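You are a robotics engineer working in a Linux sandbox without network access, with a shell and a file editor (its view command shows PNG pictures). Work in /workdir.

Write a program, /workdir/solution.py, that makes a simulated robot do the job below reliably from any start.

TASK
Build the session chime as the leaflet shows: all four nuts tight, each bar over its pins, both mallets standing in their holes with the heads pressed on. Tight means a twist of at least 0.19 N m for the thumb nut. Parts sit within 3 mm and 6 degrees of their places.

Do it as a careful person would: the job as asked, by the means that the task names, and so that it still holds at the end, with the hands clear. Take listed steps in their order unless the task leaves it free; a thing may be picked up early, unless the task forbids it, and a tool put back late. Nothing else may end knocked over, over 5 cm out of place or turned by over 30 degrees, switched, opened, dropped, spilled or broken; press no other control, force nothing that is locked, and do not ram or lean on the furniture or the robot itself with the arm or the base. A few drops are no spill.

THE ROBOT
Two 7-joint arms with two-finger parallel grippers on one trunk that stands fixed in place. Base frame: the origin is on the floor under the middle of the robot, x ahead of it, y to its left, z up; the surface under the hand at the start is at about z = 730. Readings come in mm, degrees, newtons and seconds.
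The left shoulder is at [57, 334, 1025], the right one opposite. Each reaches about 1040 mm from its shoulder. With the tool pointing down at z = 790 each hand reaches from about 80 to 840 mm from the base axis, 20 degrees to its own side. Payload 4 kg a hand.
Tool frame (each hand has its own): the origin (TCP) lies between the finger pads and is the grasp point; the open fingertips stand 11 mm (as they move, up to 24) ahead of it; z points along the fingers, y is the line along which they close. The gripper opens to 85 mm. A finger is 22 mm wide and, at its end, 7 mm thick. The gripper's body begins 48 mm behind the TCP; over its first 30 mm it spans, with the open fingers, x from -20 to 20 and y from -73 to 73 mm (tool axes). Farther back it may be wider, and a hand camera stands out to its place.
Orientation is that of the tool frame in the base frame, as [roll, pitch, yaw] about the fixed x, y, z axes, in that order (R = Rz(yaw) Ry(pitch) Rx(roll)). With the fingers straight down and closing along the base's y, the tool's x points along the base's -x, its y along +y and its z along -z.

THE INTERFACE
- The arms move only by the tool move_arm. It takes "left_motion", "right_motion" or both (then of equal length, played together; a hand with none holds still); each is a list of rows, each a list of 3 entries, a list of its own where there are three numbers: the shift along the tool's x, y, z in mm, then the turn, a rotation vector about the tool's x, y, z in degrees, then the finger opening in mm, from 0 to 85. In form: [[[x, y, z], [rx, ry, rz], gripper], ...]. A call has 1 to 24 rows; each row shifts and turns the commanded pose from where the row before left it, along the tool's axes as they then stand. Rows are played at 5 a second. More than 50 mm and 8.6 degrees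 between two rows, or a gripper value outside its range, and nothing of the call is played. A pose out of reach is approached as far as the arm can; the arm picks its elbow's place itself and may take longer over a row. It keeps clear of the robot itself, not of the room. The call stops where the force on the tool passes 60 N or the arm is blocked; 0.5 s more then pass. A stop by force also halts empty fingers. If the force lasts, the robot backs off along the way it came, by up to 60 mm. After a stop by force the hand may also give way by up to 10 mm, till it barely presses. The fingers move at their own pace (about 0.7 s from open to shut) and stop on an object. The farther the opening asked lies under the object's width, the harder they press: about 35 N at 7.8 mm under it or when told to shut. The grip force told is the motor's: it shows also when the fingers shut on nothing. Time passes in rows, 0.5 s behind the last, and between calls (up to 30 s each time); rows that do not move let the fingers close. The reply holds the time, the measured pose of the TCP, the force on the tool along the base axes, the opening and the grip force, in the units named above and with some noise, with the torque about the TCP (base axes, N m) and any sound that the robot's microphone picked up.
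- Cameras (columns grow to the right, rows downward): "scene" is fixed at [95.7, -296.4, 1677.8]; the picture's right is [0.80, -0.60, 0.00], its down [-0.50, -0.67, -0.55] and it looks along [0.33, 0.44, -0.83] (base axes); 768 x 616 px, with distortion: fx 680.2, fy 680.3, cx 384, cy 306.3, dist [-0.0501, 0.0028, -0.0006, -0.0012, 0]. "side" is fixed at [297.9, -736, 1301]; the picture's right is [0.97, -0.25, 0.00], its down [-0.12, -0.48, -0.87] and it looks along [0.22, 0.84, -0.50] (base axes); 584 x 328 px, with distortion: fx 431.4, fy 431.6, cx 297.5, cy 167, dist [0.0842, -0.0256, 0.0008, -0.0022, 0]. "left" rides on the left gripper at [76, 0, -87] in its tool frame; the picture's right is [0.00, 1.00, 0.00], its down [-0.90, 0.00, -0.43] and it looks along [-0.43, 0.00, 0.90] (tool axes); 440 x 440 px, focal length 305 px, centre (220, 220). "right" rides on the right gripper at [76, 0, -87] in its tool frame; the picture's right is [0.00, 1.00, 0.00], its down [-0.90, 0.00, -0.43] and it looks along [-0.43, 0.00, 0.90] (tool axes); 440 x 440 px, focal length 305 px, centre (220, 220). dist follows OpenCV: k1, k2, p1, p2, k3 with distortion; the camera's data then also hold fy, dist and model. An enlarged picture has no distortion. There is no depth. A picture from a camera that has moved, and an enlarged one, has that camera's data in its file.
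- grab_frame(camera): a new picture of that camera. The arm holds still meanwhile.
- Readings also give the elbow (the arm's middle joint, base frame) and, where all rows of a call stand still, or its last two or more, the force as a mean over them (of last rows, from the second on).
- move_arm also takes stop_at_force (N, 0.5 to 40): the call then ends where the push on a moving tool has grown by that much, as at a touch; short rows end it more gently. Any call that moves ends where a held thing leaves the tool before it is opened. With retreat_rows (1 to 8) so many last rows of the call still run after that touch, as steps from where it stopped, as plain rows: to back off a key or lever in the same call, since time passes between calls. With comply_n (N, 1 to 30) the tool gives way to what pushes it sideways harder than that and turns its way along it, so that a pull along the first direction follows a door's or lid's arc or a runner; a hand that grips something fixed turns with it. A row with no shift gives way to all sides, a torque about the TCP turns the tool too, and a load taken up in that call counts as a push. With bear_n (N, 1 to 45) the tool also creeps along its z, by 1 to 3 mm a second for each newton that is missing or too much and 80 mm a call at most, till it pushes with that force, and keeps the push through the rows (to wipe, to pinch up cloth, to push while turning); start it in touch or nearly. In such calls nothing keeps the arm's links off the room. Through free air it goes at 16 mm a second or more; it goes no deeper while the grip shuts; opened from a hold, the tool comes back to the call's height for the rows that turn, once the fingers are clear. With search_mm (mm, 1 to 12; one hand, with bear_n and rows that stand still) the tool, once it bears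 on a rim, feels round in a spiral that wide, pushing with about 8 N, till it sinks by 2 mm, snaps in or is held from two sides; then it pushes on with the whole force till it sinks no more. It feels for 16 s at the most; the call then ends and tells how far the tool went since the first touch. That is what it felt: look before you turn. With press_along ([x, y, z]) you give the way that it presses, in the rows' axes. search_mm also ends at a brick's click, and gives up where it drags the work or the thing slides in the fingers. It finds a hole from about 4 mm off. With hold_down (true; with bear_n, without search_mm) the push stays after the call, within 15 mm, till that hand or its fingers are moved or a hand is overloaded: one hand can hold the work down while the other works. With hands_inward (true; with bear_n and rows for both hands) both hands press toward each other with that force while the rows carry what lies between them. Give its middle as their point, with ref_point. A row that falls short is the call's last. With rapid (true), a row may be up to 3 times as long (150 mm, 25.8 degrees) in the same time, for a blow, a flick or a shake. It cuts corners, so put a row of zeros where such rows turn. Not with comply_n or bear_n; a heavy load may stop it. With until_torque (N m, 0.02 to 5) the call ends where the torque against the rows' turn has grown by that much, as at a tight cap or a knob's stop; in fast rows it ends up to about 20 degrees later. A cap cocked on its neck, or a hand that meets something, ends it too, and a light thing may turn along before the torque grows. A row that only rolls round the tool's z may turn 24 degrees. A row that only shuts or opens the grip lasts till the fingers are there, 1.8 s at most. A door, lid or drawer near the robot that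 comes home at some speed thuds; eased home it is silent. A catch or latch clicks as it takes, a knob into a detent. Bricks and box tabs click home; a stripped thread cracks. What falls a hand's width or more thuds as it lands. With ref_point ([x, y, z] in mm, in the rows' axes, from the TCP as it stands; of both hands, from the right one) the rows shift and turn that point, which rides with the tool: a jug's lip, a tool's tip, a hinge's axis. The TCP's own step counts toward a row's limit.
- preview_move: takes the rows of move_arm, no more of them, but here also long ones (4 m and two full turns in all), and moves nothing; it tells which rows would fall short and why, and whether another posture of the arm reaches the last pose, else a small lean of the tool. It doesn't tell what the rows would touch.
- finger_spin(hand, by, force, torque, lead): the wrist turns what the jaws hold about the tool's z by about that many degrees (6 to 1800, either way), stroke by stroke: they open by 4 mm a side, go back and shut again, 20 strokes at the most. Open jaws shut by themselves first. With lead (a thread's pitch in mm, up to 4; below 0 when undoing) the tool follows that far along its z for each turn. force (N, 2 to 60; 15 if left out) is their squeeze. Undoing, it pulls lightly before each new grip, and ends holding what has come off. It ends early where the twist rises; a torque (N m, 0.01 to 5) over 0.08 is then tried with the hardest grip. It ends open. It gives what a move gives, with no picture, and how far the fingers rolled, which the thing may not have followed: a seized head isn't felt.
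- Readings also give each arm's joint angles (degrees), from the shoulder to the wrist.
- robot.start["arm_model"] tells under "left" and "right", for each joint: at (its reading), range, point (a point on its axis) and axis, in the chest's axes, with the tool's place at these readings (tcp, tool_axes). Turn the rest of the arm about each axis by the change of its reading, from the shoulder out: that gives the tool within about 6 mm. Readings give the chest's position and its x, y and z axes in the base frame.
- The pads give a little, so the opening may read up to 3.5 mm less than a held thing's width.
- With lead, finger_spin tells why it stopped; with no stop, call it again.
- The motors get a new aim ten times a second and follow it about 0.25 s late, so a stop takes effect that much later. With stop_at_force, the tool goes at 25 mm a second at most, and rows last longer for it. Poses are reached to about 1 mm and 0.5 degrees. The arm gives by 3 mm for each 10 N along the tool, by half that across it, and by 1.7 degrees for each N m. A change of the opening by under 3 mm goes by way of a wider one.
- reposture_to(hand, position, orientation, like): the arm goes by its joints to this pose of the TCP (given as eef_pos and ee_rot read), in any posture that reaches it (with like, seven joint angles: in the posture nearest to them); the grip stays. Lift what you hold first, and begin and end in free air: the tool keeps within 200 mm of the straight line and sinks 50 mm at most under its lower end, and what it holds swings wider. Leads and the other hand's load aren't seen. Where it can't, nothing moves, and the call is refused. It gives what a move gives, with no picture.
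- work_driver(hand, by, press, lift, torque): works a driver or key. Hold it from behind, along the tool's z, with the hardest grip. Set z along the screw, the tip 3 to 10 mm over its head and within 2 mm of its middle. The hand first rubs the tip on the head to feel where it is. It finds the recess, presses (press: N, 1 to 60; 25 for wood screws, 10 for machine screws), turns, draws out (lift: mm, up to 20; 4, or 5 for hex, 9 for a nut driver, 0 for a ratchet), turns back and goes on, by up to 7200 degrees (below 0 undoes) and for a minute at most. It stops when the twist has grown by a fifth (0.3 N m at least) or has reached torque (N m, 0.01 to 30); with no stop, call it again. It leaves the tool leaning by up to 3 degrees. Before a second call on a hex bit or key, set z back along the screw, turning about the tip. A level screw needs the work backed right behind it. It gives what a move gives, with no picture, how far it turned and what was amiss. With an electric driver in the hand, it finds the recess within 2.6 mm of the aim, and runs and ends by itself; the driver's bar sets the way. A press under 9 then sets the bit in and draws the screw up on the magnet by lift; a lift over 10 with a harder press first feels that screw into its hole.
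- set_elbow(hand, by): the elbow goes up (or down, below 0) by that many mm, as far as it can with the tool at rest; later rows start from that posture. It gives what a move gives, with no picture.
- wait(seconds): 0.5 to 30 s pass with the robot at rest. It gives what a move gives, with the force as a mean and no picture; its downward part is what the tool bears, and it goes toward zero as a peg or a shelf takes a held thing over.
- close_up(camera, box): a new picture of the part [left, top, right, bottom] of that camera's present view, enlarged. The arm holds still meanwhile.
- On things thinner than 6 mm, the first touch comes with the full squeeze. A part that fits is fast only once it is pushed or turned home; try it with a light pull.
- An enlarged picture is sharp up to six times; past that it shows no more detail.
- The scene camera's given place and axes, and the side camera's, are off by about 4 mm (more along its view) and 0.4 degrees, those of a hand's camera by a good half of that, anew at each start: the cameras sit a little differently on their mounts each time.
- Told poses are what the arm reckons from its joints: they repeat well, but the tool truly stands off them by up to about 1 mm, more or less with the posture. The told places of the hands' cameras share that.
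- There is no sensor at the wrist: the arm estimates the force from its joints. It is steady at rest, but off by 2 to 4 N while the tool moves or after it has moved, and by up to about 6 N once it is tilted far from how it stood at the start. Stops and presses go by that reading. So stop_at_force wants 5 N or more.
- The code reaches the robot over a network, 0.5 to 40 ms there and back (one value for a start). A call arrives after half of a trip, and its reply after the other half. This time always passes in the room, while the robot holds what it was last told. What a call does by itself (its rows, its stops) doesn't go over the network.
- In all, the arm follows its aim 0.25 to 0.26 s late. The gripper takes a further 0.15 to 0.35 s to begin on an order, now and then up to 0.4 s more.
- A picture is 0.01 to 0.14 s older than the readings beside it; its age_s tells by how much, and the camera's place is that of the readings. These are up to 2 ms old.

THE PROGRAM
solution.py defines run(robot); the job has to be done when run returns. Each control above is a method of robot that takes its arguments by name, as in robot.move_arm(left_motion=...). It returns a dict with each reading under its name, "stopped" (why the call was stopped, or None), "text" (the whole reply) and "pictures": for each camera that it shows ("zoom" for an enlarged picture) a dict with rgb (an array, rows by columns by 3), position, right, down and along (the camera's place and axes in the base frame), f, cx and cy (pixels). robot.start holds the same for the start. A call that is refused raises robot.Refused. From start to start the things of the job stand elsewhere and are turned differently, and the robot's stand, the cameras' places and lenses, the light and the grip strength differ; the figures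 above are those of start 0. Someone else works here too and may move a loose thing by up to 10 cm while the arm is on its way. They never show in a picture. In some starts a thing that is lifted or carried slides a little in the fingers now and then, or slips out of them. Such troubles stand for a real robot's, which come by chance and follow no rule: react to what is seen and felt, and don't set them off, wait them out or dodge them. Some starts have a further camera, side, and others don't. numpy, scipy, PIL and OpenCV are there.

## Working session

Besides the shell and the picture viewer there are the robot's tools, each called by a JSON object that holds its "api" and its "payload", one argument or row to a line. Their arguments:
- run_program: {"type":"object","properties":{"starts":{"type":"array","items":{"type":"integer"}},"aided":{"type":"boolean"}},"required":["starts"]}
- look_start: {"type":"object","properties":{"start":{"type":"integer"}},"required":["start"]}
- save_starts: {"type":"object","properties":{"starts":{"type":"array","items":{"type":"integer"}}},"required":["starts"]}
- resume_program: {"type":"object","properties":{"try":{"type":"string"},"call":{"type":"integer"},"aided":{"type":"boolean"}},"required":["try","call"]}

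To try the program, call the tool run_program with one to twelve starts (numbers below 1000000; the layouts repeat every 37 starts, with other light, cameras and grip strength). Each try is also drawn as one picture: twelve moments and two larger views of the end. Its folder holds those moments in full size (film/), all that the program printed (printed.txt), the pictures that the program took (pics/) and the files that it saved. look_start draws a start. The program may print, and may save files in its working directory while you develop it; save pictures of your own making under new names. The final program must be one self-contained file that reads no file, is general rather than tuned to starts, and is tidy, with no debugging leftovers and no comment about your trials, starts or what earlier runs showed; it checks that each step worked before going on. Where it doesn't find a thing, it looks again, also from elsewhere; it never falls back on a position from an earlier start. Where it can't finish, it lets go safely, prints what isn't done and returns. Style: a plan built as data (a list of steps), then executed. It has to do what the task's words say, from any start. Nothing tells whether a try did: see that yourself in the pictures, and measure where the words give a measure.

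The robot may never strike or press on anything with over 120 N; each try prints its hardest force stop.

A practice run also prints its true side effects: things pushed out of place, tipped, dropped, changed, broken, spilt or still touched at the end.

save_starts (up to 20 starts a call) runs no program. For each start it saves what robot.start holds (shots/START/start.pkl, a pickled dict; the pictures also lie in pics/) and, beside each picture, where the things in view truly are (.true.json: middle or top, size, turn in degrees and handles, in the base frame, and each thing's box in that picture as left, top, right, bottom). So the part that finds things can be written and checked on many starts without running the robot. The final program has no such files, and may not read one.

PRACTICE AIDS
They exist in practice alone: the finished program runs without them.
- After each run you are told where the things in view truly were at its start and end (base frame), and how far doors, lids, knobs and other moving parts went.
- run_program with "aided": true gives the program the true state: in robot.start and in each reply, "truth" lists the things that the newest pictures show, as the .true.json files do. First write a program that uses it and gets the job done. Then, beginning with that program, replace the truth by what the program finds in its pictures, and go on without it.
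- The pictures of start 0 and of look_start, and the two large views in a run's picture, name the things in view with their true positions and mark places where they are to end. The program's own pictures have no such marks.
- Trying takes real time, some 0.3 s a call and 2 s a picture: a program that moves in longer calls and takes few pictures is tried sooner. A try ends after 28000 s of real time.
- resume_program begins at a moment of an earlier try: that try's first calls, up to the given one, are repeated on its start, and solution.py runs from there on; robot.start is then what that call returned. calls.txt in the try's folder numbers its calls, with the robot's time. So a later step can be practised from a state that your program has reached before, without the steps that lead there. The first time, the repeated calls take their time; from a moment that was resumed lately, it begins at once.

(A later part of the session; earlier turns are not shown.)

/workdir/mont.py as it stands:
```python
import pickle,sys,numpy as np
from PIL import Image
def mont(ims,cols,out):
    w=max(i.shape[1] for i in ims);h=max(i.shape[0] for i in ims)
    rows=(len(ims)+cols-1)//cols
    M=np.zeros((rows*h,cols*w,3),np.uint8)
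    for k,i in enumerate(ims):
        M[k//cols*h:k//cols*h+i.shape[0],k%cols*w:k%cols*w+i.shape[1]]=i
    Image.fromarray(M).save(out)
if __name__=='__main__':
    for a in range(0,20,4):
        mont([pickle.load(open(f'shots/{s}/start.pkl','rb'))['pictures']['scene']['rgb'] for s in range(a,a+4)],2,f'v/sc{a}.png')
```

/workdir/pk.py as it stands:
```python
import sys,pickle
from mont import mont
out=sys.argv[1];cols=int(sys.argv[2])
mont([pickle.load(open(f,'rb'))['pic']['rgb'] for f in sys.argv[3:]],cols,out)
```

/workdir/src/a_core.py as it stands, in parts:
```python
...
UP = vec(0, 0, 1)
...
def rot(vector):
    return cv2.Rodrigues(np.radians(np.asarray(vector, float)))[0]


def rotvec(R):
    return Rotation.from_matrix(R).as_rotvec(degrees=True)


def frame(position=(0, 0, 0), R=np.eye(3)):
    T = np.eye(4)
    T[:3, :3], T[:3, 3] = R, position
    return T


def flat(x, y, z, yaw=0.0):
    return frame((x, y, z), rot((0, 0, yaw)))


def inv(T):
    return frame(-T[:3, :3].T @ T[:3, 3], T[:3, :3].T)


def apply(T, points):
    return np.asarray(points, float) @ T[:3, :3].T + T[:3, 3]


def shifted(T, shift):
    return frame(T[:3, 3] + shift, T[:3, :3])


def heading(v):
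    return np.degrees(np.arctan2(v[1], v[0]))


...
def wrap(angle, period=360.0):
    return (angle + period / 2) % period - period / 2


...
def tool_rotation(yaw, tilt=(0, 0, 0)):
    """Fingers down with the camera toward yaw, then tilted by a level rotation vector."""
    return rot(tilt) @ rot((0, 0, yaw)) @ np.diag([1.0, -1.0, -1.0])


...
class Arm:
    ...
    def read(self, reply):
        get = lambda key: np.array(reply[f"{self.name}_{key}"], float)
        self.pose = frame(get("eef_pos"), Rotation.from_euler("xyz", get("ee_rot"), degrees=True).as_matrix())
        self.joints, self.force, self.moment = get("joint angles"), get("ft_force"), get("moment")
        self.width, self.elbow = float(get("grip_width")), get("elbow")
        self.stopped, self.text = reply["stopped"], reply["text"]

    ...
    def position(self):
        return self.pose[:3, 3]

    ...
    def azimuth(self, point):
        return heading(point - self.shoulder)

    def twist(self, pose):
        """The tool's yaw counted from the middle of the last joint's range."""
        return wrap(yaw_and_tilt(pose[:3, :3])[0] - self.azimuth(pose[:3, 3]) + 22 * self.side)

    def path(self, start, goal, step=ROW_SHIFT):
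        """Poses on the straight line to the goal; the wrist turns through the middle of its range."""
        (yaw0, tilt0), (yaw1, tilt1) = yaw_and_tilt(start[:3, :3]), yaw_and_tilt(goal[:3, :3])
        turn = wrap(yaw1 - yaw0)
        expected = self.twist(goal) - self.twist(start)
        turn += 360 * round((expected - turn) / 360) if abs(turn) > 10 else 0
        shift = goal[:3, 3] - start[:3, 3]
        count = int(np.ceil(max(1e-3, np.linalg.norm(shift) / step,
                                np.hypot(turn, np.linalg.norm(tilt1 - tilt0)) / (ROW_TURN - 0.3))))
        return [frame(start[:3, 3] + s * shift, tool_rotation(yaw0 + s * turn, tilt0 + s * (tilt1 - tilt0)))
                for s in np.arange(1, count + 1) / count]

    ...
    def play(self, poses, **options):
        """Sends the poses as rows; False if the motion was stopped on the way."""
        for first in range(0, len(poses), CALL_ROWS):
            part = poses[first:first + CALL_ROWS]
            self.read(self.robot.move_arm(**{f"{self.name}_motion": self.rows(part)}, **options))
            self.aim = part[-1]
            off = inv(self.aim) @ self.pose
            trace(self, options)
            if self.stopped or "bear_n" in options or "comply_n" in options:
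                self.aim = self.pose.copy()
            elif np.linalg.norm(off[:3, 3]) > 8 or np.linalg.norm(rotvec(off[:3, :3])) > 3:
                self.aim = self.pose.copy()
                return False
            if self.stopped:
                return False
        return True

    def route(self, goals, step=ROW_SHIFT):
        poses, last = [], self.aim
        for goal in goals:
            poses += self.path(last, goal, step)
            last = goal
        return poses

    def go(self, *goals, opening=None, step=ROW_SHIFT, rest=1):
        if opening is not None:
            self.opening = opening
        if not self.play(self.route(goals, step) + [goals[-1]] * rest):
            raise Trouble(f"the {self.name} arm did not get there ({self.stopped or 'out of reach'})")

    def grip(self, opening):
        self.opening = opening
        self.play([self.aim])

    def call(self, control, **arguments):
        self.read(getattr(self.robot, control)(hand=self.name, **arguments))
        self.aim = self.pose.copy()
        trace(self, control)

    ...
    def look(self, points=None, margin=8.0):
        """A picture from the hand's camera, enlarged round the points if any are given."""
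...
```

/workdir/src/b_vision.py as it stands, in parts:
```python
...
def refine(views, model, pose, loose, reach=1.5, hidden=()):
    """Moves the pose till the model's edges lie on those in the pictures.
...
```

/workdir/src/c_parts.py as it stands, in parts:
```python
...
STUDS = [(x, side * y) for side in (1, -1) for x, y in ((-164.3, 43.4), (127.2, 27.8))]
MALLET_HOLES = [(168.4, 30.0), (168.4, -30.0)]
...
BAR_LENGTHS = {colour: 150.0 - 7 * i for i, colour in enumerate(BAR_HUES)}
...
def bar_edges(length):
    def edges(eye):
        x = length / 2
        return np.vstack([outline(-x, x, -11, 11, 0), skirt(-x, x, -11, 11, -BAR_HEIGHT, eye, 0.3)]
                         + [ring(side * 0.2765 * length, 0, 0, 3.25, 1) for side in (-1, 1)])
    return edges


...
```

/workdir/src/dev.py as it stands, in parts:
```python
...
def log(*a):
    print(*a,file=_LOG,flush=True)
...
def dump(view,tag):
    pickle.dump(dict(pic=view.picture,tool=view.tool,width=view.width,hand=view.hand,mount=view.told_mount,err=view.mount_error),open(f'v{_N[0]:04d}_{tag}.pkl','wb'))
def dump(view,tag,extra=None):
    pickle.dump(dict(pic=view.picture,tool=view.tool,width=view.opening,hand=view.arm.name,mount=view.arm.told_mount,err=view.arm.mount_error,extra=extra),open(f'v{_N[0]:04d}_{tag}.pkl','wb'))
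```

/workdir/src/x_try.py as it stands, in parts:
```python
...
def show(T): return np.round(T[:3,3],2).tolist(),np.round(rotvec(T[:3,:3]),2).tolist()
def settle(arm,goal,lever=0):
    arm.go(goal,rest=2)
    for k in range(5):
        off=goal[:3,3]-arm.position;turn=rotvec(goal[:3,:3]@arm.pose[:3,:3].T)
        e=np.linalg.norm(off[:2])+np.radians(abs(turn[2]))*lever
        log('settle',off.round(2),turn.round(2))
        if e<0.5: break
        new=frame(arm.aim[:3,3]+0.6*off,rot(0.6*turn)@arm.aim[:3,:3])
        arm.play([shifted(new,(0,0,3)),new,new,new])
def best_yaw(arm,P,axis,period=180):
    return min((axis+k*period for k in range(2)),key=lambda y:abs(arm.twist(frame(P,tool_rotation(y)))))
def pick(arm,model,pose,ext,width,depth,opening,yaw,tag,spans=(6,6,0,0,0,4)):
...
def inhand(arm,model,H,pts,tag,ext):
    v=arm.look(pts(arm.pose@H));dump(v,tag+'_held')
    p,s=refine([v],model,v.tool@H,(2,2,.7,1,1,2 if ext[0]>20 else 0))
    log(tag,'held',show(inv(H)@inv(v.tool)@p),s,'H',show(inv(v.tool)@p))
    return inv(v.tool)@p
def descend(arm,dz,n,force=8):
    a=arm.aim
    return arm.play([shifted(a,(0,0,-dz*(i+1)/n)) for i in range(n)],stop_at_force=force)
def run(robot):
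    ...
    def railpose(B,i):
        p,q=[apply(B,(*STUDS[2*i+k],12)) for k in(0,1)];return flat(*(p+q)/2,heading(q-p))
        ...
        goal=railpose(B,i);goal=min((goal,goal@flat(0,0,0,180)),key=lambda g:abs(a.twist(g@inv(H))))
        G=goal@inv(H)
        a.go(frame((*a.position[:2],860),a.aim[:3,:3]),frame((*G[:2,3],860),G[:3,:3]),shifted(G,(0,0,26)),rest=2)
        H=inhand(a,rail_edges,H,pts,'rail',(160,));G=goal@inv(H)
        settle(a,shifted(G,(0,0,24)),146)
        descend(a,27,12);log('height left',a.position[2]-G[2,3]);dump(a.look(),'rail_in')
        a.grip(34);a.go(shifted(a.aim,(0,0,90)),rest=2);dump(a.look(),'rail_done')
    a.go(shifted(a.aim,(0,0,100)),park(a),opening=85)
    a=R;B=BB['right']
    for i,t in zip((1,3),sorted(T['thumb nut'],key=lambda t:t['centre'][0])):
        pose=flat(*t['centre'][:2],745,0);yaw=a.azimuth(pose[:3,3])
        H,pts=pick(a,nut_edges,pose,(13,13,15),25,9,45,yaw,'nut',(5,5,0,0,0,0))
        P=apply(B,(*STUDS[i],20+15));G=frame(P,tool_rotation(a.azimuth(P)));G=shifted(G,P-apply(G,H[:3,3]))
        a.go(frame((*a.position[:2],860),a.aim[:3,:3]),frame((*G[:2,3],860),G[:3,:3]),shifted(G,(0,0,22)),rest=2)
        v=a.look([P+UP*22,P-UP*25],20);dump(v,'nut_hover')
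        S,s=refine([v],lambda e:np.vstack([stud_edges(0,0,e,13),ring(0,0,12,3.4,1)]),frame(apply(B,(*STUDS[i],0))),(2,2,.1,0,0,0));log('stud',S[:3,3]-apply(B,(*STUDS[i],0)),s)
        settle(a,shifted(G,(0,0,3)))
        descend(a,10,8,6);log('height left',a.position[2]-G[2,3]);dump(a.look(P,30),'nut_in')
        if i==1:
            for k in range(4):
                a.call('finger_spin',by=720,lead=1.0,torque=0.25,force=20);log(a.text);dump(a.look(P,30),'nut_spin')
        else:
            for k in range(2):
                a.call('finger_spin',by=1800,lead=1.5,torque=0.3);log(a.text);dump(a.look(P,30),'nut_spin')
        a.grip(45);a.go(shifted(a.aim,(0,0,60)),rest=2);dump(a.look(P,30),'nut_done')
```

View /workdir/v/a.png

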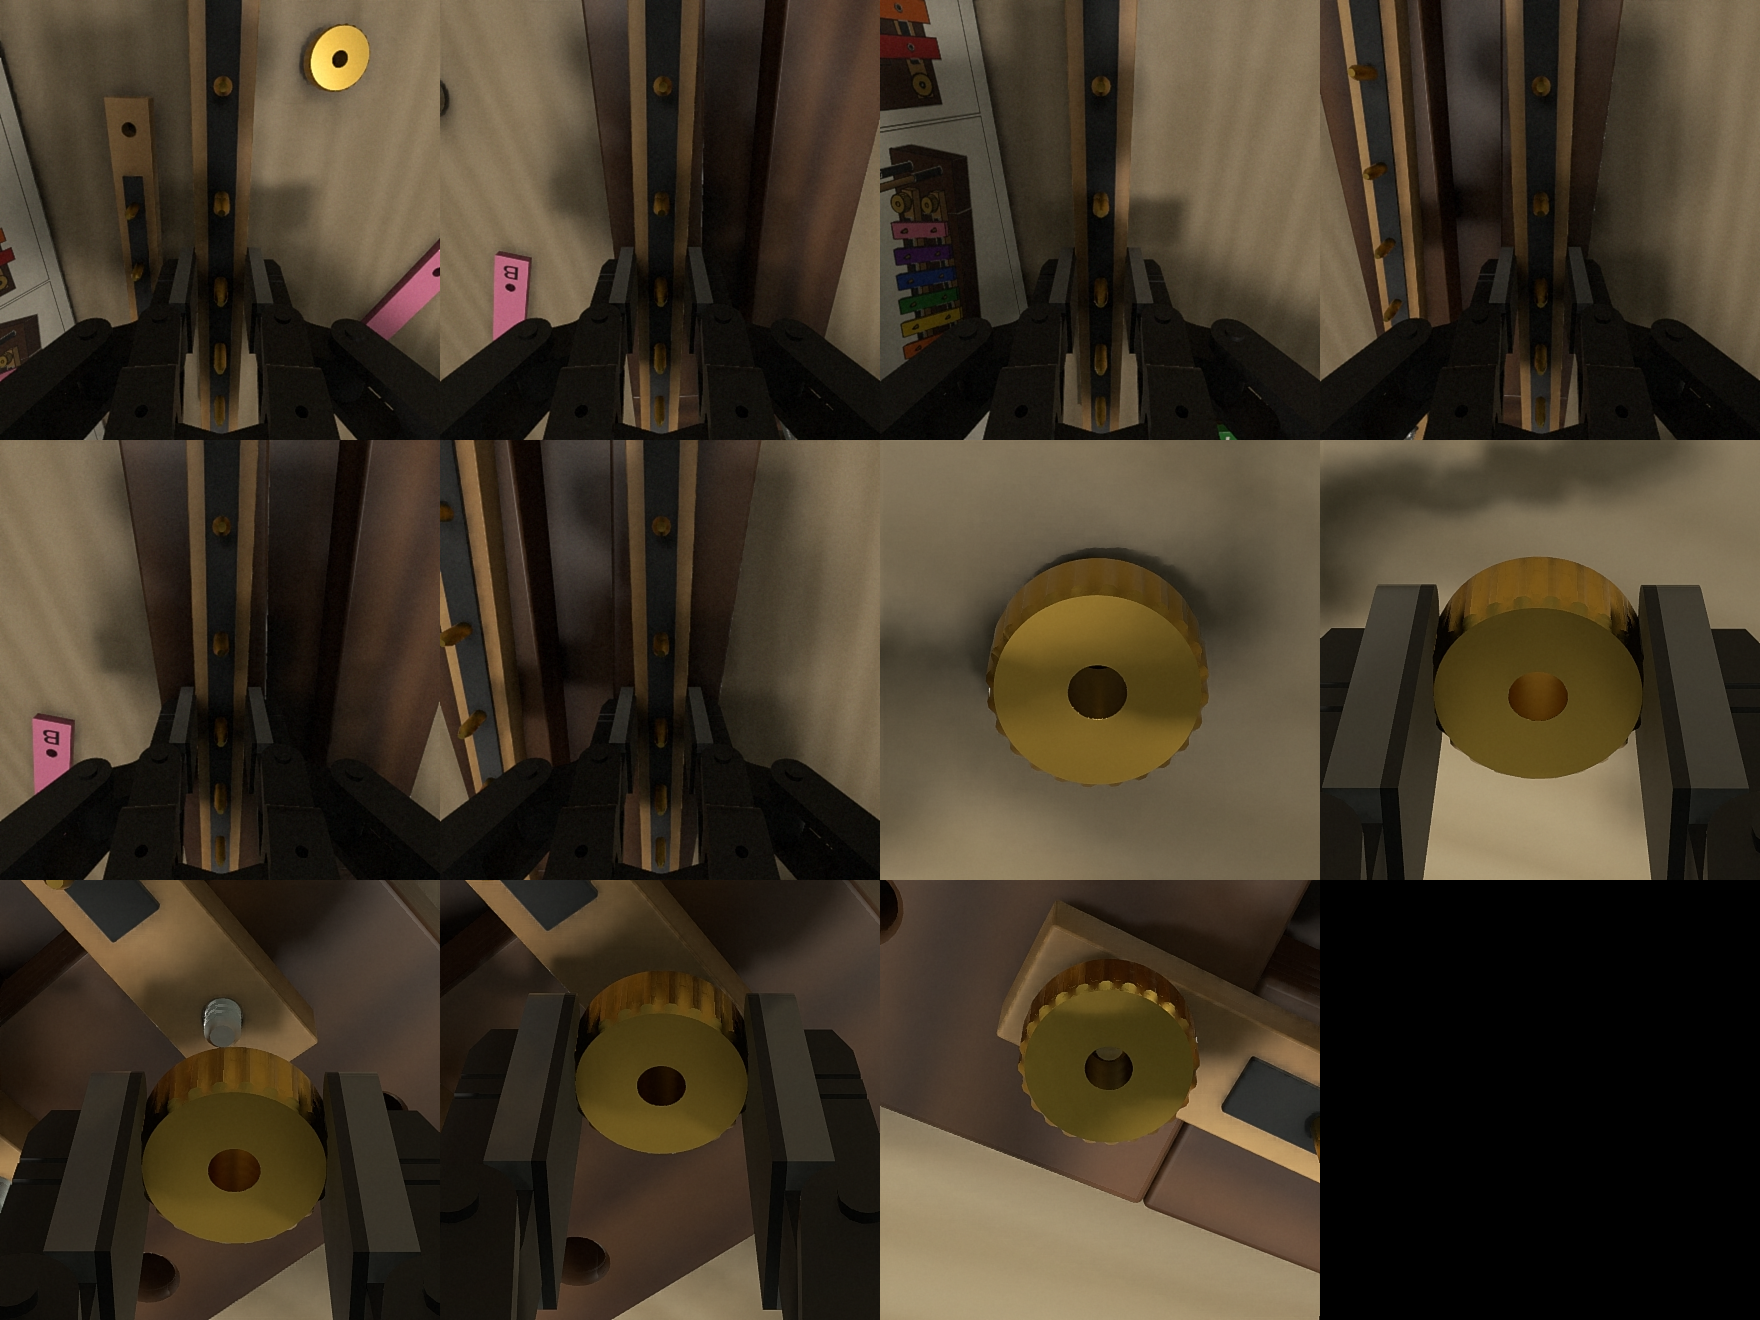

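```bash
cd /workdir && python3 - <<'E'
import re
s=open('src/a_core.py').read()
s=s.replace('''        expected = self.twist(goal) - self.twist(start)
        turn += 360 * round((expected - turn) / 360) if abs(turn) > 10 else 0
''','''        if abs(turn) > 20:
            turn += 360 * round((self.twist(goal) - self.present_twist(start) - turn) / 360)
''')
s=s.replace('''    def path(self, start''','''    def present_twist(self, pose):
        """The twist at a pose on the present way, which may lie past half a turn."""
        if abs(wrap(self.twist(pose) - self.twist(self.pose))) > 20:
            return self.twist(pose)
        by_joint = -self.side * self.joints[6]
        return by_joint + wrap(self.twist(pose) - by_joint)

    def path(self, start''')
s=s.replace('''            if self.stopped:
                return False
        return True
''','''            if self.stopped:
                return False
        if len(poses) > 2 and poses[-3] is poses[-1]:
            off = inv(self.aim) @ self.pose
            share = 0.9 if np.linalg.norm(off[:3, 3]) > 1.2 else 0.4
            self.aim = self.aim @ frame(share * off[:3, 3], rot(0.4 * rotvec(off[:3, :3])))
        return True
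''')
s=s.replace('''        if not self.play(self.route(goals, step) + [goals[-1]] * rest):''','''        if not self.play(self.route(goals, step)[:-1] + [goals[-1]] * (rest + 1)):''')
open('src/a_core.py','w').write(s)
s=open('src/x_try.py').read()
s=s.replace('''        new=frame(arm.aim[:3,3]+0.6*off,rot(0.6*turn)@arm.aim[:3,:3])
''','''        new=goal
''')
i=s.index("    a=R;B=BB['right']")
s=s[:i]+'''    a=R;B=BB['right']
    def carry(a,G,z,dz):
        a.go(frame((*a.position[:2],z),a.aim[:3,:3]),frame((*G[:2,3],z),G[:3,:3]),shifted(G,(0,0,dz)),rest=2)
    def sounds(a): log([l for l in a.text.split('\\n') if not l.startswith(('left_','right_','chest'))],a.moment)
    for i,t in zip((1,),sorted(T['thumb nut'],key=lambda t:t['centre'][0])):
        pose=flat(*t['centre'][:2],745,0);yaw=a.azimuth(pose[:3,3])
        H,pts=pick(a,nut_edges,pose,(13,13,15),25,9,45,yaw,'nut',(5,5,0,0,0,0))
        P=apply(B,(*STUDS[i],20+15));G=frame(P,tool_rotation(a.azimuth(P)));G=shifted(G,P-apply(G,H[:3,3]))
        carry(a,G,860,22)
        settle(a,shifted(G,(0,0,3)))
        descend(a,10,8,6);log('height left',a.position[2]-G[2,3])
        for k in range(3):
            a.call('finger_spin',by=1800,lead=1.0,torque=0.25,force=20);sounds(a)
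            if a.stopped: break
        for tq in (0.25,0.3,0.4,0.5,0.7,1.0):
            a.call('finger_spin',by=180,lead=1.0,torque=tq,force=20);sounds(a)
        a.grip(45);a.go(shifted(a.aim,(0,0,60)),rest=2);dump(a.look(P,30),'nut_done')
    t=T['mallet stick'][0];pose=flat(*t['centre'][:2],883,0)
    a.go(shifted(a.aim,(0,0,120)))
    a.go(frame((*pose[:2,3],990),tool_rotation(20)))
    H,pts=pick(a,stick_edges,pose,(8,8,147),9,40,40,20,'stick',(5,5,0,0,0,0))
    P=apply(B,(*MALLET_HOLES[0],147));G=frame(P,tool_rotation(a.azimuth(P)));G=shifted(G,P-apply(G,H[:3,3]))
    carry(a,G,945,15)
    H=inhand(a,stick_edges,H,pts,'stick',(8,));foot=apply(H,(0,0,-147));G=shifted(G,P-147*UP-apply(G,foot))
    dump(a.look(P-147*UP,25),'stick_hover')
    settle(a,shifted(G,(0,0,4)))
    descend(a,42,20,7);log('depth',a.position[2]-G[2,3]);sounds(a)
    a.grip(40);a.go(shifted(a.aim,(0,0,70)),rest=2);v=a.look([P-30*UP,P-147*UP],15);dump(v,'stick_done')
    S,s=refine([v],stick_edges,frame(P-30*UP),(2,2,1,1,1,0));log('stick',show(S),s,P)
    pose=flat(526,-45,752,0)
    H,pts=pick(a,head_edges,pose,(18,18,22),24,17,50,20,'head',(12,12,0,0,0,0))
    P=S[:3,3]+22*UP;G=frame(P,tool_rotation(a.azimuth(P)));G=shifted(G,P-apply(G,H[:3,3]))
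    carry(a,G,950,22)
    v=a.look([P+22*UP,P-50*UP],15);dump(v,'head_hover')
    settle(a,shifted(G,(0,0,3)))
    descend(a,12,12,6);log('depth',a.position[2]-G[2,3]);sounds(a);dump(a.look([P,P-50*UP],15),'head_on')
    for k in range(22):
        g=shifted(a.aim,(0,0,-1.0));a.play([g,g,g][:2]);sounds(a)
        if abs(a.force[2])>45: break
    dump(a.look([P,P-50*UP],15),'head_pressed')
    a.go(shifted(a.pose,(0,0,0)));a.grip(50);a.go(shifted(a.aim,(0,0,60)),rest=2);dump(a.look([P,P-50*UP],15),'head_done')
    a.go(shifted(a.aim,(0,0,100)),park(a),opening=85)
    a=L;B=BB['left']
    for colour,i in(('red',0),('orange',1),('pink',6)):
        t=T[colour+' bar'][0];pose=flat(*t['centre'][:2],t['centre'][2]+3,t['yaw']+90);ln=BAR_LENGTHS[colour]
        yaw=best_yaw(a,pose[:3,3],t['yaw']+90)
        H,pts=pick(a,bar_edges(ln),pose,(ln/2,11,6),22,4.5,32,yaw,'bar')
        p=[apply(railpose(B,k),(36*(i-3),0,7.5)) for k in(0,1)];log('pins apart',np.linalg.norm(p[0]-p[1]),2*.2765*ln)
        goal=flat(*(p[0]+p[1])/2,heading(p[1]-p[0]));goal=min((goal,goal@flat(0,0,0,180)),key=lambda g:abs(a.twist(g@inv(H))))
        G=goal@inv(H);carry(a,G,860,24);dump(a.look(pts(goal),25),'bar_hover')
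        settle(a,shifted(G,(0,0,17)),40)
        descend(a,20,10);log('height left',a.position[2]-G[2,3])
        a.grip(29);a.go(shifted(a.aim,(0,0,70)),rest=2);dump(a.look(pts(goal),25),'bar_done')
'''
open('src/x_try.py','w').write(s)
E
./mk x_try
```

```text
(no output)
```

{"api": "run_program", "payload": {
  "starts": [0],
  "aided": true
}}

```text
start 0: the program ran to its end; ended at 293 s after 191 calls; force stops 0; side effects: none; picture: runs/011_start0/film.png
truly, at the start (base frame, mm): sound box middle [383.0, 40.0, 758.0], turned -102.0 degrees; pin rail middle [666.0, 42.0, 743.0], turned -92.0 degrees; pin rail middle [716.0, 136.0, 743.0], turned -93.0 degrees; red bar middle [462.0, 362.0, 747.0], turned 4.0 degrees; orange bar middle [587.0, 370.0, 747.0], turned 4.0 degrees; yellow bar middle [378.0, 357.0, 747.0], turned 4.0 degrees; green bar middle [629.0, 373.0, 747.0], turned 4.0 degrees; blue bar middle [504.0, 365.0, 747.0], turned 4.0 degrees; purple bar middle [420.0, 359.0, 747.0], turned 4.0 degrees; pink bar middle [551.0, 104.0, 733.0], turned 151.0 degrees; mallet stick middle [621.0, -163.0, 809.0], turned 78.0 degrees; mallet stick middle [670.0, -174.0, 809.0], turned 78.0 degrees; thumb nut middle [539.0, -206.0, 737.0], turned 94.0 degrees; thumb nut middle [555.0, -115.0, 737.0], turned 7.0 degrees; thumb nut middle [411.0, -203.0, 737.0], turned -123.0 degrees; thumb nut middle [616.0, -37.0, 737.0], turned -112.0 degrees
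truly, at the end (base frame, mm): sound box middle [383.0, 40.0, 758.0], turned -102.0 degrees; pin rail middle [422.0, 50.0, 779.0], turned -106.0 degrees; pin rail middle [352.0, 65.0, 779.0], turned -99.0 degrees; red bar middle [411.0, 163.0, 783.0], turned 78.0 degrees; orange bar middle [403.0, 128.0, 783.0], turned 77.0 degrees; yellow bar middle [378.0, 357.0, 747.0], turned 4.0 degrees; green bar middle [629.0, 373.0, 747.0], turned 4.0 degrees; blue bar middle [504.0, 365.0, 747.0], turned 4.0 degrees; purple bar middle [420.0, 359.0, 747.0], turned 4.0 degrees; pink bar middle [364.0, -47.0, 783.0], turned -103.0 degrees; mallet stick middle [376.0, -131.0, 815.0], turned 100.0 degrees; mallet stick middle [670.0, -174.0, 809.0], turned 78.0 degrees; thumb nut middle [539.0, -206.0, 737.0], turned 94.0 degrees; thumb nut middle [555.0, -115.0, 737.0], turned 7.0 degrees; thumb nut middle [497.0, -243.0, 737.0], turned -98.0 degrees; thumb nut middle [616.0, -37.0, 737.0], turned -112.0 degrees
```

```bash
cd /workdir && grep -n "nut seen" runs/011_start0/log.txt; awk '/nut seen/{f=1} f' runs/011_start0/log.txt | sed -e 's/el \[[^]]*\]//' -e 's/; the commanded pose.*//' -e "s/'time_s: [0-9.]*',\?//" | cut -c1-230 | awk '/bar seen/{n++} n<2'
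```

```text
71:nut seen ([411.21, -203.15, 745.73], [-0.0, 0.0, -0.0]) 0.9344041232552287 prior ([411.0, -203.0, 745.0], [0.0, 0.0, 0.0])
nut seen ([411.21, -203.15, 745.73], [-0.0, 0.0, -0.0]) 0.9344041232552287 prior ([411.0, -203.0, 745.0], [0.0, 0.0, 0.0])
  #69 r [410.7, -203.3, 777.2] yaw 20.8 tilt 0.3 F [-1.3, 0.2, 0.6] w 45.4  j7 -12  
settle [0.51 0.15 0.15] [ 0.2  -0.25 -0.17]
  #70 r [410.8, -203.2, 777.4] yaw 20.8 tilt 0.2 F [-0.7, 0.4, -0.2] w 45.4  j7 -12  
settle [ 0.41  0.05 -0.05] [ 0.16 -0.15 -0.17]
  #71 r [410.9, -203.3, 760.3] yaw 20.8 tilt 0.2 F [0.3, 0.4, -0.4] w 45.4  j7 -12  
  #72 r [411.0, -203.3, 760.5] yaw 20.8 tilt 0.2 F [0.3, 0.4, -0.5] w 0.0  j7 -12  
  #73 r [410.7, -203.2, 805.2] yaw 20.8 tilt 0.2 F [-0.1, 0.5, -0.5] w 0.0  j7 -10  
nut held ([-0.13, 0.28, 0.0], [0.01, 0.0, 0.0]) 0.0017821424988320386 H ([0.28, -0.41, 14.76], [-176.9, -32.47, 0.28])
  #75 r [383.5, -90.7, 839.1] yaw 36.8 tilt 0.2 F [-0.8, 0.3, 0.8] w 0.0  j7 -12  
  #76 r [383.4, -91.0, 820.0] yaw 37.3 tilt 0.0 F [0.2, 0.5, 1.0] w 0.0  j7 -13  
settle [-0.26 -0.1  -0.21] [-0.   -0.   -0.19]
  #77 r [383.0, -91.0, 810.1] yaw 37.3 tilt 0.1 F [0.2, 0.2, 2.6] w 0.0  j7 -13 {'stop_at_force': 6} 
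height left -6.687026893561892
  #78 r [383.2, -90.3, 810.4] yaw -3.1 tilt 0.5 F [-0.5, -0.2, 0.7] w 0.0  j7 -37 finger_spin the grip shut on nothing
[ 'fingers rolled: 220.0', 'strokes: 2', 'stopped: the grip shut on nothing'] [-0.08 -0.28  0.04]
  #79 r [383.2, -90.3, 810.4] yaw -3.1 tilt 0.5 F [-0.7, -0.2, 0.1] w 0.0  j7 -37 finger_spin the jaws are shut, and hold nothing
[ 'fingers rolled: 0.0', 'strokes: 0', 'stopped: the jaws are shut, and hold nothing'] [-0.09 -0.25  0.03]
  #80 r [383.2, -90.3, 810.4] yaw -3.1 tilt 0.5 F [-0.7, -0.1, 0.2] w 0.0  j7 -37 finger_spin the jaws are shut, and hold nothing
[ 'fingers rolled: 0.0', 'strokes: 0', 'stopped: the jaws are shut, and hold nothing'] [-0.1  -0.27  0.06]
  #81 r [383.2, -90.3, 810.4] yaw -3.1 tilt 0.5 F [-0.6, -0.2, 0.1] w 0.0  j7 -37 finger_spin the jaws are shut, and hold nothing
[ 'fingers rolled: 0.0', 'strokes: 0', 'stopped: the jaws are shut, and hold nothing'] [-0.09 -0.26  0.06]
  #82 r [383.3, -90.3, 810.4] yaw -3.1 tilt 0.5 F [-0.6, 0.0, 0.1] w 0.0  j7 -37 finger_spin the jaws are shut, and hold nothing
[ 'fingers rolled: 0.0', 'strokes: 0', 'stopped: the jaws are shut, and hold nothing'] [-0.1  -0.25  0.06]
  #83 r [383.2, -90.3, 810.4] yaw -3.1 tilt 0.5 F [-0.6, -0.1, 0.2] w 0.0  j7 -37 finger_spin the jaws are shut, and hold nothing
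[ 'fingers rolled: 0.0', 'strokes: 0', 'stopped: the jaws are shut, and hold nothing'] [-0.08 -0.23  0.05]
  #84 r [383.2, -90.3, 810.4] yaw -3.1 tilt 0.5 F [-0.5, -0.2, 0.2] w 0.0  j7 -37 finger_spin the jaws are shut, and hold nothing
[ 'fingers rolled: 0.0', 'strokes: 0', 'stopped: the jaws are shut, and hold nothing'] [-0.08 -0.2   0.03]
  #85 r [383.2, -90.1, 810.6] yaw -3.1 tilt 0.5 F [-0.9, 0.0, -0.1] w 44.3  j7 -37  
  #86 r [383.0, -90.1, 870.7] yaw -3.1 tilt 0.4 F [1.1, 0.2, -0.8] w 44.3  j7 -38  
  #88 r [383.1, -90.2, 990.5] yaw -3.1 tilt 0.4 F [1.2, 0.9, 0.1] w 44.3  j7 -38  
  #89 r [620.7, -163.3, 989.6] yaw 19.9 tilt 0.0 F [0.1, 0.7, -1.5] w 44.3  j7 4  
  #90 r [620.4, -163.2, 936.6] yaw 19.9 tilt 0.0 F [-0.5, 0.4, -0.8] w 40.3  j7 4  
stick seen ([620.98, -163.09, 882.9], [-0.0, 0.0, -0.0]) 0.9100909973562684 prior ([621.0, -163.0, 883.0], [0.0, 0.0, 0.0])
  #92 r [620.9, -163.2, 914.7] yaw 19.9 tilt 0.0 F [-1.1, -0.1, -0.2] w 40.3  j7 4  
settle [0.08 0.11 0.31] [-0.  -0.   0.1]
  #93 r [621.2, -163.0, 867.1] yaw 19.9 tilt 0.0 F [1.2, -0.2, 1.1] w 40.3  j7 4  
  #94 r [621.2, -163.0, 867.3] yaw 19.9 tilt 0.0 F [1.3, -0.3, 1.1] w 8.6  j7 4  
  #95 r [620.6, -163.0, 912.1] yaw 19.9 tilt 0.0 F [1.4, -0.8, -0.7] w 8.6  j7 4  
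stick held ([-0.26, 0.01, 0.25], [-0.01, -0.4, 0.0]) 0.9233223838800487 H ([-0.47, -0.08, -15.85], [177.21, 31.09, -0.62])
  #97 r [377.1, -132.0, 913.4] yaw 32.7 tilt 0.1 F [-0.6, -0.1, 0.3] w 8.6  j7 -2  
stick held ([0.14, -0.02, 0.16], [0.05, 0.06, 0.0]) 0.9081189431162081 H ([-0.35, -0.02, -16.01], [177.27, 31.1, -0.54])
  #100 r [375.7, -131.5, 901.8] yaw 32.7 tilt 0.1 F [-0.3, -0.7, -0.2] w 8.6  j7 -2  
settle [0.07 0.08 0.21] [ 0.05 -0.08  0.09]
  #101 r [376.1, -131.3, 872.7] yaw 32.7 tilt 0.1 F [-0.3, 0.8, 0.7] w 8.6  j7 -3 {'stop_at_force': 7} stopped in row 17 (right hand): the force on the tool changed by as much as was asked
depth -25.311598890679647
[ "right joints allow a turn about the tool's z of: [250.0, -240.0]", "stopped in row 17 (right hand): the force on the tool changed by as much as was asked
  #102 r [376.1, -131.3, 872.7] yaw 32.7 tilt 0.1 F [-0.4, 0.7, 0.5] w 40.7  j7 -3  
  #103 r [375.5, -131.9, 942.8] yaw 32.7 tilt 0.0 F [0.5, -0.2, -0.5] w 40.7  j7 -2  
stick ([377.2, -130.27, 884.81], [-0.82, 1.2, -0.0]) 0.7414982933694996 [ 376.29841927 -131.29424692  914.02485973]
  #105 r [525.7, -44.7, 829.2] yaw 20.2 tilt 0.3 F [0.6, 0.1, 0.5] w 50.8  j7 -13  
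head seen ([528.35, -47.08, 752.66], [0.0, 0.0, -0.0]) 0.3684069702485572 prior ([526.0, -45.0, 752.0], [0.0, 0.0, 0.0])
  #107 r [527.8, -46.8, 784.1] yaw 20.2 tilt 0.3 F [0.1, 0.6, -0.2] w 50.8  j7 -13  
settle [ 0.55 -0.28  0.24] [ 0.12  0.26 -0.2 ]
  #108 r [528.0, -46.8, 784.8] yaw 20.2 tilt 0.2 F [1.0, 1.2, -0.5] w 50.8  j7 -12  
settle [ 0.35 -0.28 -0.46] [-0.15 -0.16 -0.2 ]
  #109 r [528.1, -46.8, 759.8] yaw 20.2 tilt 0.2 F [-0.6, 0.2, -0.2] w 50.8  j7 -12  
  #110 r [528.2, -46.8, 759.9] yaw 20.2 tilt 0.2 F [-0.7, 0.1, -0.4] w 26.6  j7 -12  
  #111 r [528.7, -46.5, 805.3] yaw 20.2 tilt 0.2 F [-0.1, -0.2, -1.6] w 26.6  j7 -12  
head held ([1.43, 0.88, 0.6], [-0.59, 1.36, -0.0]) 0.7243403156595587 H ([1.7, 0.01, 6.64], [176.69, 31.48, 2.06])
  #113 r [375.3, -131.0, 935.8] yaw 33.0 tilt 0.1 F [0.0, 0.7, 2.5] w 26.6  j7 -2  
  #115 r [375.9, -130.8, 916.1] yaw 32.9 tilt 0.1 F [-0.6, -0.1, 1.2] w 26.6  j7 -2  
settle [-0.14 -0.38  0.35] [ 0.08  0.05 -0.05]
  #116 r [376.3, -131.2, 912.2] yaw 32.9 tilt 0.1 F [-1.2, 0.3, 1.5] w 26.6  j7 -2 {'stop_at_force': 6} stopped in row 9 (right hand): the force on the tool changed by as much as was asked
depth -1.2540661702039415
[ "right joints allow a turn about the tool's z of: [250.0, -250.0]", "stopped in row 9 (right hand): the force on the tool changed by as much as was asked
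  #118 r [376.4, -131.2, 912.2] yaw 32.9 tilt 0.1 F [-0.8, 0.4, 3.5] w 26.6  j7 -2  
[ "right joints allow a turn about the tool's z of: [250.0, -250.0]"] [ 0.12 -0.33  0.12]
  #119 r [376.6, -131.0, 912.1] yaw 32.9 tilt 0.1 F [-0.8, 0.2, 5.8] w 26.6  j7 -2  
[ "right joints allow a turn about the tool's z of: [250.0, -250.0]"] [ 0.12 -0.3   0.11]
  #120 r [376.6, -131.0, 912.1] yaw 32.9 tilt 0.1 F [-0.8, 0.2, 5.8] w 26.6  j7 -2  
[ "right joints allow a turn about the tool's z of: [250.0, -250.0]"] [ 0.12 -0.29  0.12]
  #121 r [376.5, -130.2, 911.5] yaw 32.9 tilt 0.2 F [-0.7, -0.3, 7.4] w 26.6  j7 -2  
[ "right joints allow a turn about the tool's z of: [250.0, -250.0]"] [ 0.22 -0.29  0.13]
  #122 r [376.5, -130.5, 911.1] yaw 32.9 tilt 0.2 F [-1.0, -0.1, 8.7] w 26.6  j7 -2  
[ "right joints allow a turn about the tool's z of: [250.0, -250.0]"] [ 0.15 -0.27  0.13]
  #123 r [376.7, -130.8, 910.8] yaw 32.9 tilt 0.3 F [-1.0, 0.1, 10.1] w 26.6  j7 -2  
[ "right joints allow a turn about the tool's z of: [250.0, -250.0]"] [ 0.11 -0.33  0.14]
  #124 r [376.7, -130.4, 910.5] yaw 33.0 tilt 0.3 F [-0.4, 0.3, 10.8] w 26.6  j7 -2  
[ "right joints allow a turn about the tool's z of: [250.0, -250.0]"] [ 0.03 -0.27  0.16]
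  #125 r [377.0, -130.6, 907.9] yaw 32.9 tilt 0.2 F [-0.1, 0.0, 9.2] w 26.6  j7 -2  
[ "right joints allow a turn about the tool's z of: [250.0, -250.0]"] [ 0.04 -0.36  0.17]
  #126 r [376.5, -130.5, 907.2] yaw 32.9 tilt 0.3 F [0.0, -0.1, 8.8] w 26.6  j7 -3  
[ "right joints allow a turn about the tool's z of: [250.0, -250.0]", 'heard: snap'] [ 0.03 -0.25  0.24]
  #127 r [376.9, -130.3, 906.5] yaw 32.9 tilt 0.3 F [0.0, 0.1, 10.6] w 26.6  j7 -3  
[ "right joints allow a turn about the tool's z of: [250.0, -250.0]"] [ 0.03 -0.21  0.27]
  #128 r [376.9, -129.7, 906.4] yaw 32.9 tilt 0.3 F [0.1, -0.3, 11.6] w 26.6  j7 -3  
[ "right joints allow a turn about the tool's z of: [250.0, -250.0]"] [ 0.09 -0.19  0.26]
  #129 r [377.1, -130.1, 906.4] yaw 32.9 tilt 0.4 F [0.2, 0.2, 13.7] w 26.6  j7 -3  
[ "right joints allow a turn about the tool's z of: [250.0, -250.0]"] [ 0.04 -0.18  0.29]
  #130 r [377.3, -129.6, 906.3] yaw 32.9 tilt 0.5 F [0.7, -0.4, 15.2] w 26.6  j7 -3  
[ "right joints allow a turn about the tool's z of: [250.0, -250.0]"] [ 0.03 -0.21  0.28]
  #131 r [377.8, -129.7, 906.1] yaw 32.9 tilt 0.5 F [0.3, -0.4, 16.9] w 26.6  j7 -3  
[ "right joints allow a turn about the tool's z of: [250.0, -250.0]"] [ 0.05 -0.18  0.24]
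  #132 r [378.1, -129.0, 906.1] yaw 32.9 tilt 0.6 F [0.5, -0.8, 18.7] w 26.6  j7 -3  
[ "right joints allow a turn about the tool's z of: [250.0, -250.0]"] [ 0.04 -0.21  0.23]
  #133 r [378.0, -129.0, 905.6] yaw 32.9 tilt 0.7 F [0.6, -0.3, 19.6] w 26.6  j7 -3  
[ "right joints allow a turn about the tool's z of: [250.0, -250.0]"] [-0.01 -0.24  0.18]
  #134 r [377.6, -129.1, 904.8] yaw 32.9 tilt 0.7 F [0.4, 0.0, 19.5] w 26.6  j7 -3  
[ "right joints allow a turn about the tool's z of: [250.0, -250.0]"] [-0.09 -0.23  0.24]
  #135 r [378.2, -129.8, 903.6] yaw 32.9 tilt 0.6 F [0.2, 0.0, 18.4] w 26.3  j7 -3  
[ "right joints allow a turn about the tool's z of: [250.0, -250.0]"] [ 0.   -0.31  0.24]
  #136 r [377.7, -129.8, 901.1] yaw 32.9 tilt 0.5 F [0.5, 0.3, 17.1] w 25.9  j7 -3  
[ "right joints allow a turn about the tool's z of: [250.0, -250.0]"] [-0.12 -0.4   0.22]
  #137 r [377.7, -129.3, 901.0] yaw 33.0 tilt 0.6 F [0.4, 0.2, 20.1] w 25.9  j7 -3  
[ "right joints allow a turn about the tool's z of: [250.0, -250.0]"] [-0.14 -0.31  0.23]
  #138 r [378.2, -129.8, 901.0] yaw 33.0 tilt 0.7 F [0.3, 0.6, 21.6] w 25.9  j7 -3  
[ "right joints allow a turn about the tool's z of: [250.0, -250.0]"] [-0.11 -0.29  0.16]
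  #139 r [378.3, -129.6, 901.1] yaw 32.9 tilt 0.7 F [0.4, 0.5, 23.3] w 25.9  j7 -3  
[ "right joints allow a turn about the tool's z of: [250.0, -250.0]"] [-0.12 -0.34  0.14]
  #141 r [378.2, -130.1, 901.1] yaw 32.9 tilt 0.5 F [0.1, 0.9, 17.3] w 25.9  j7 -3  
  #142 r [377.8, -130.0, 901.4] yaw 32.9 tilt 0.5 F [0.5, 0.7, -0.7] w 49.7  j7 -3  
  #143 r [377.3, -131.0, 954.0] yaw 32.5 tilt 0.3 F [-0.5, 0.8, -1.1] w 49.7  j7 -2  
  #145 r [299.2, -439.8, 1089.9] yaw 0.2 tilt 0.4 F [0.9, 1.2, -0.8] w 85.3  j7 21  
  #146 l [461.4, 361.5, 838.9] yaw -86.2 tilt 0.2 F [1.3, -0.8, 1.7] w 32.4  j7 67  
bar seen ([461.59, 362.53, 749.07], [-0.0, 0.0, 93.74]) 0.8640447952558451 prior ([462.0, 362.0, 750.0], [0.0, 0.0, 94.0])
  #148 l [462.2, 362.3, 780.8] yaw -86.1 tilt 0.2 F [1.5, -2.0, 0.7] w 32.4  j7 62  
settle [-0.61  0.23  0.06] [-0.01  0.2  -0.16]
  #149 l [461.5, 362.6, 780.9] yaw -86.2 tilt 0.3 F [1.3, -1.9, 0.2] w 32.4  j7 63  
settle [ 0.09 -0.07 -0.04] [ 0.31 -0.08 -0.06]
  #150 l [461.6, 362.1, 768.1] yaw -86.2 tilt 0.3 F [1.6, -2.1, 0.5] w 32.4  j7 62  
  #151 l [461.7, 362.1, 768.3] yaw -86.2 tilt 0.3 F [2.0, -2.2, 0.8] w 22.0  j7 62  
  #152 l [461.8, 362.6, 813.7] yaw -86.2 tilt 0.3 F [0.9, -1.3, -1.4] w 22.0  j7 66  
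bar held ([0.53, -0.09, -0.96], [0.02, -0.08, -0.06]) 0.8465411772246392 H ([-1.07, -0.0, 20.18], [-0.19, 179.62, -0.03])
pins apart 82.74300200185876 82.95
  #154 l [410.6, 163.1, 828.1] yaw -12.7 tilt 0.3 F [0.4, 0.5, 1.7] w 22.0  j7 -22  
  #156 l [411.4, 163.8, 820.8] yaw -12.2 tilt 0.3 F [0.8, 0.0, 2.1] w 22.0  j7 -23  
settle [ 0.18 -0.28 -0.15] [-0.1  -0.06 -0.12]
  #157 l [411.6, 163.3, 804.5] yaw -12.2 tilt 0.2 F [0.3, 0.5, 3.3] w 22.0  j7 -23 {'stop_at_force': 8} stopped in row 10 (left hand): the force on the tool changed by as much as was asked
height left 0.8474834887023235
  #158 l [411.6, 163.3, 804.5] yaw -12.2 tilt 0.2 F [0.7, 0.3, 2.7] w 28.8  j7 -23  
  #159 l [411.1, 164.1, 874.4] yaw -12.2 tilt 0.5 F [1.5, -0.4, 1.2] w 28.8  j7 -21  
  #161 l [587.9, 369.5, 839.6] yaw -86.2 tilt 0.1 F [1.0, -0.7, 0.9] w 32.0  j7 75  
```

```bash
cd /workdir
python3 pk.py v/a.png 4 runs/011_start0/v*_{stick_hover,stick_done,head_pre,head_held,head_hover,head_on,head_pressed,head_done}.pkl runs/011_start0/v01[5-6]*_{bar_hover,bar_done}.pkl
```

```text
(no output)
```

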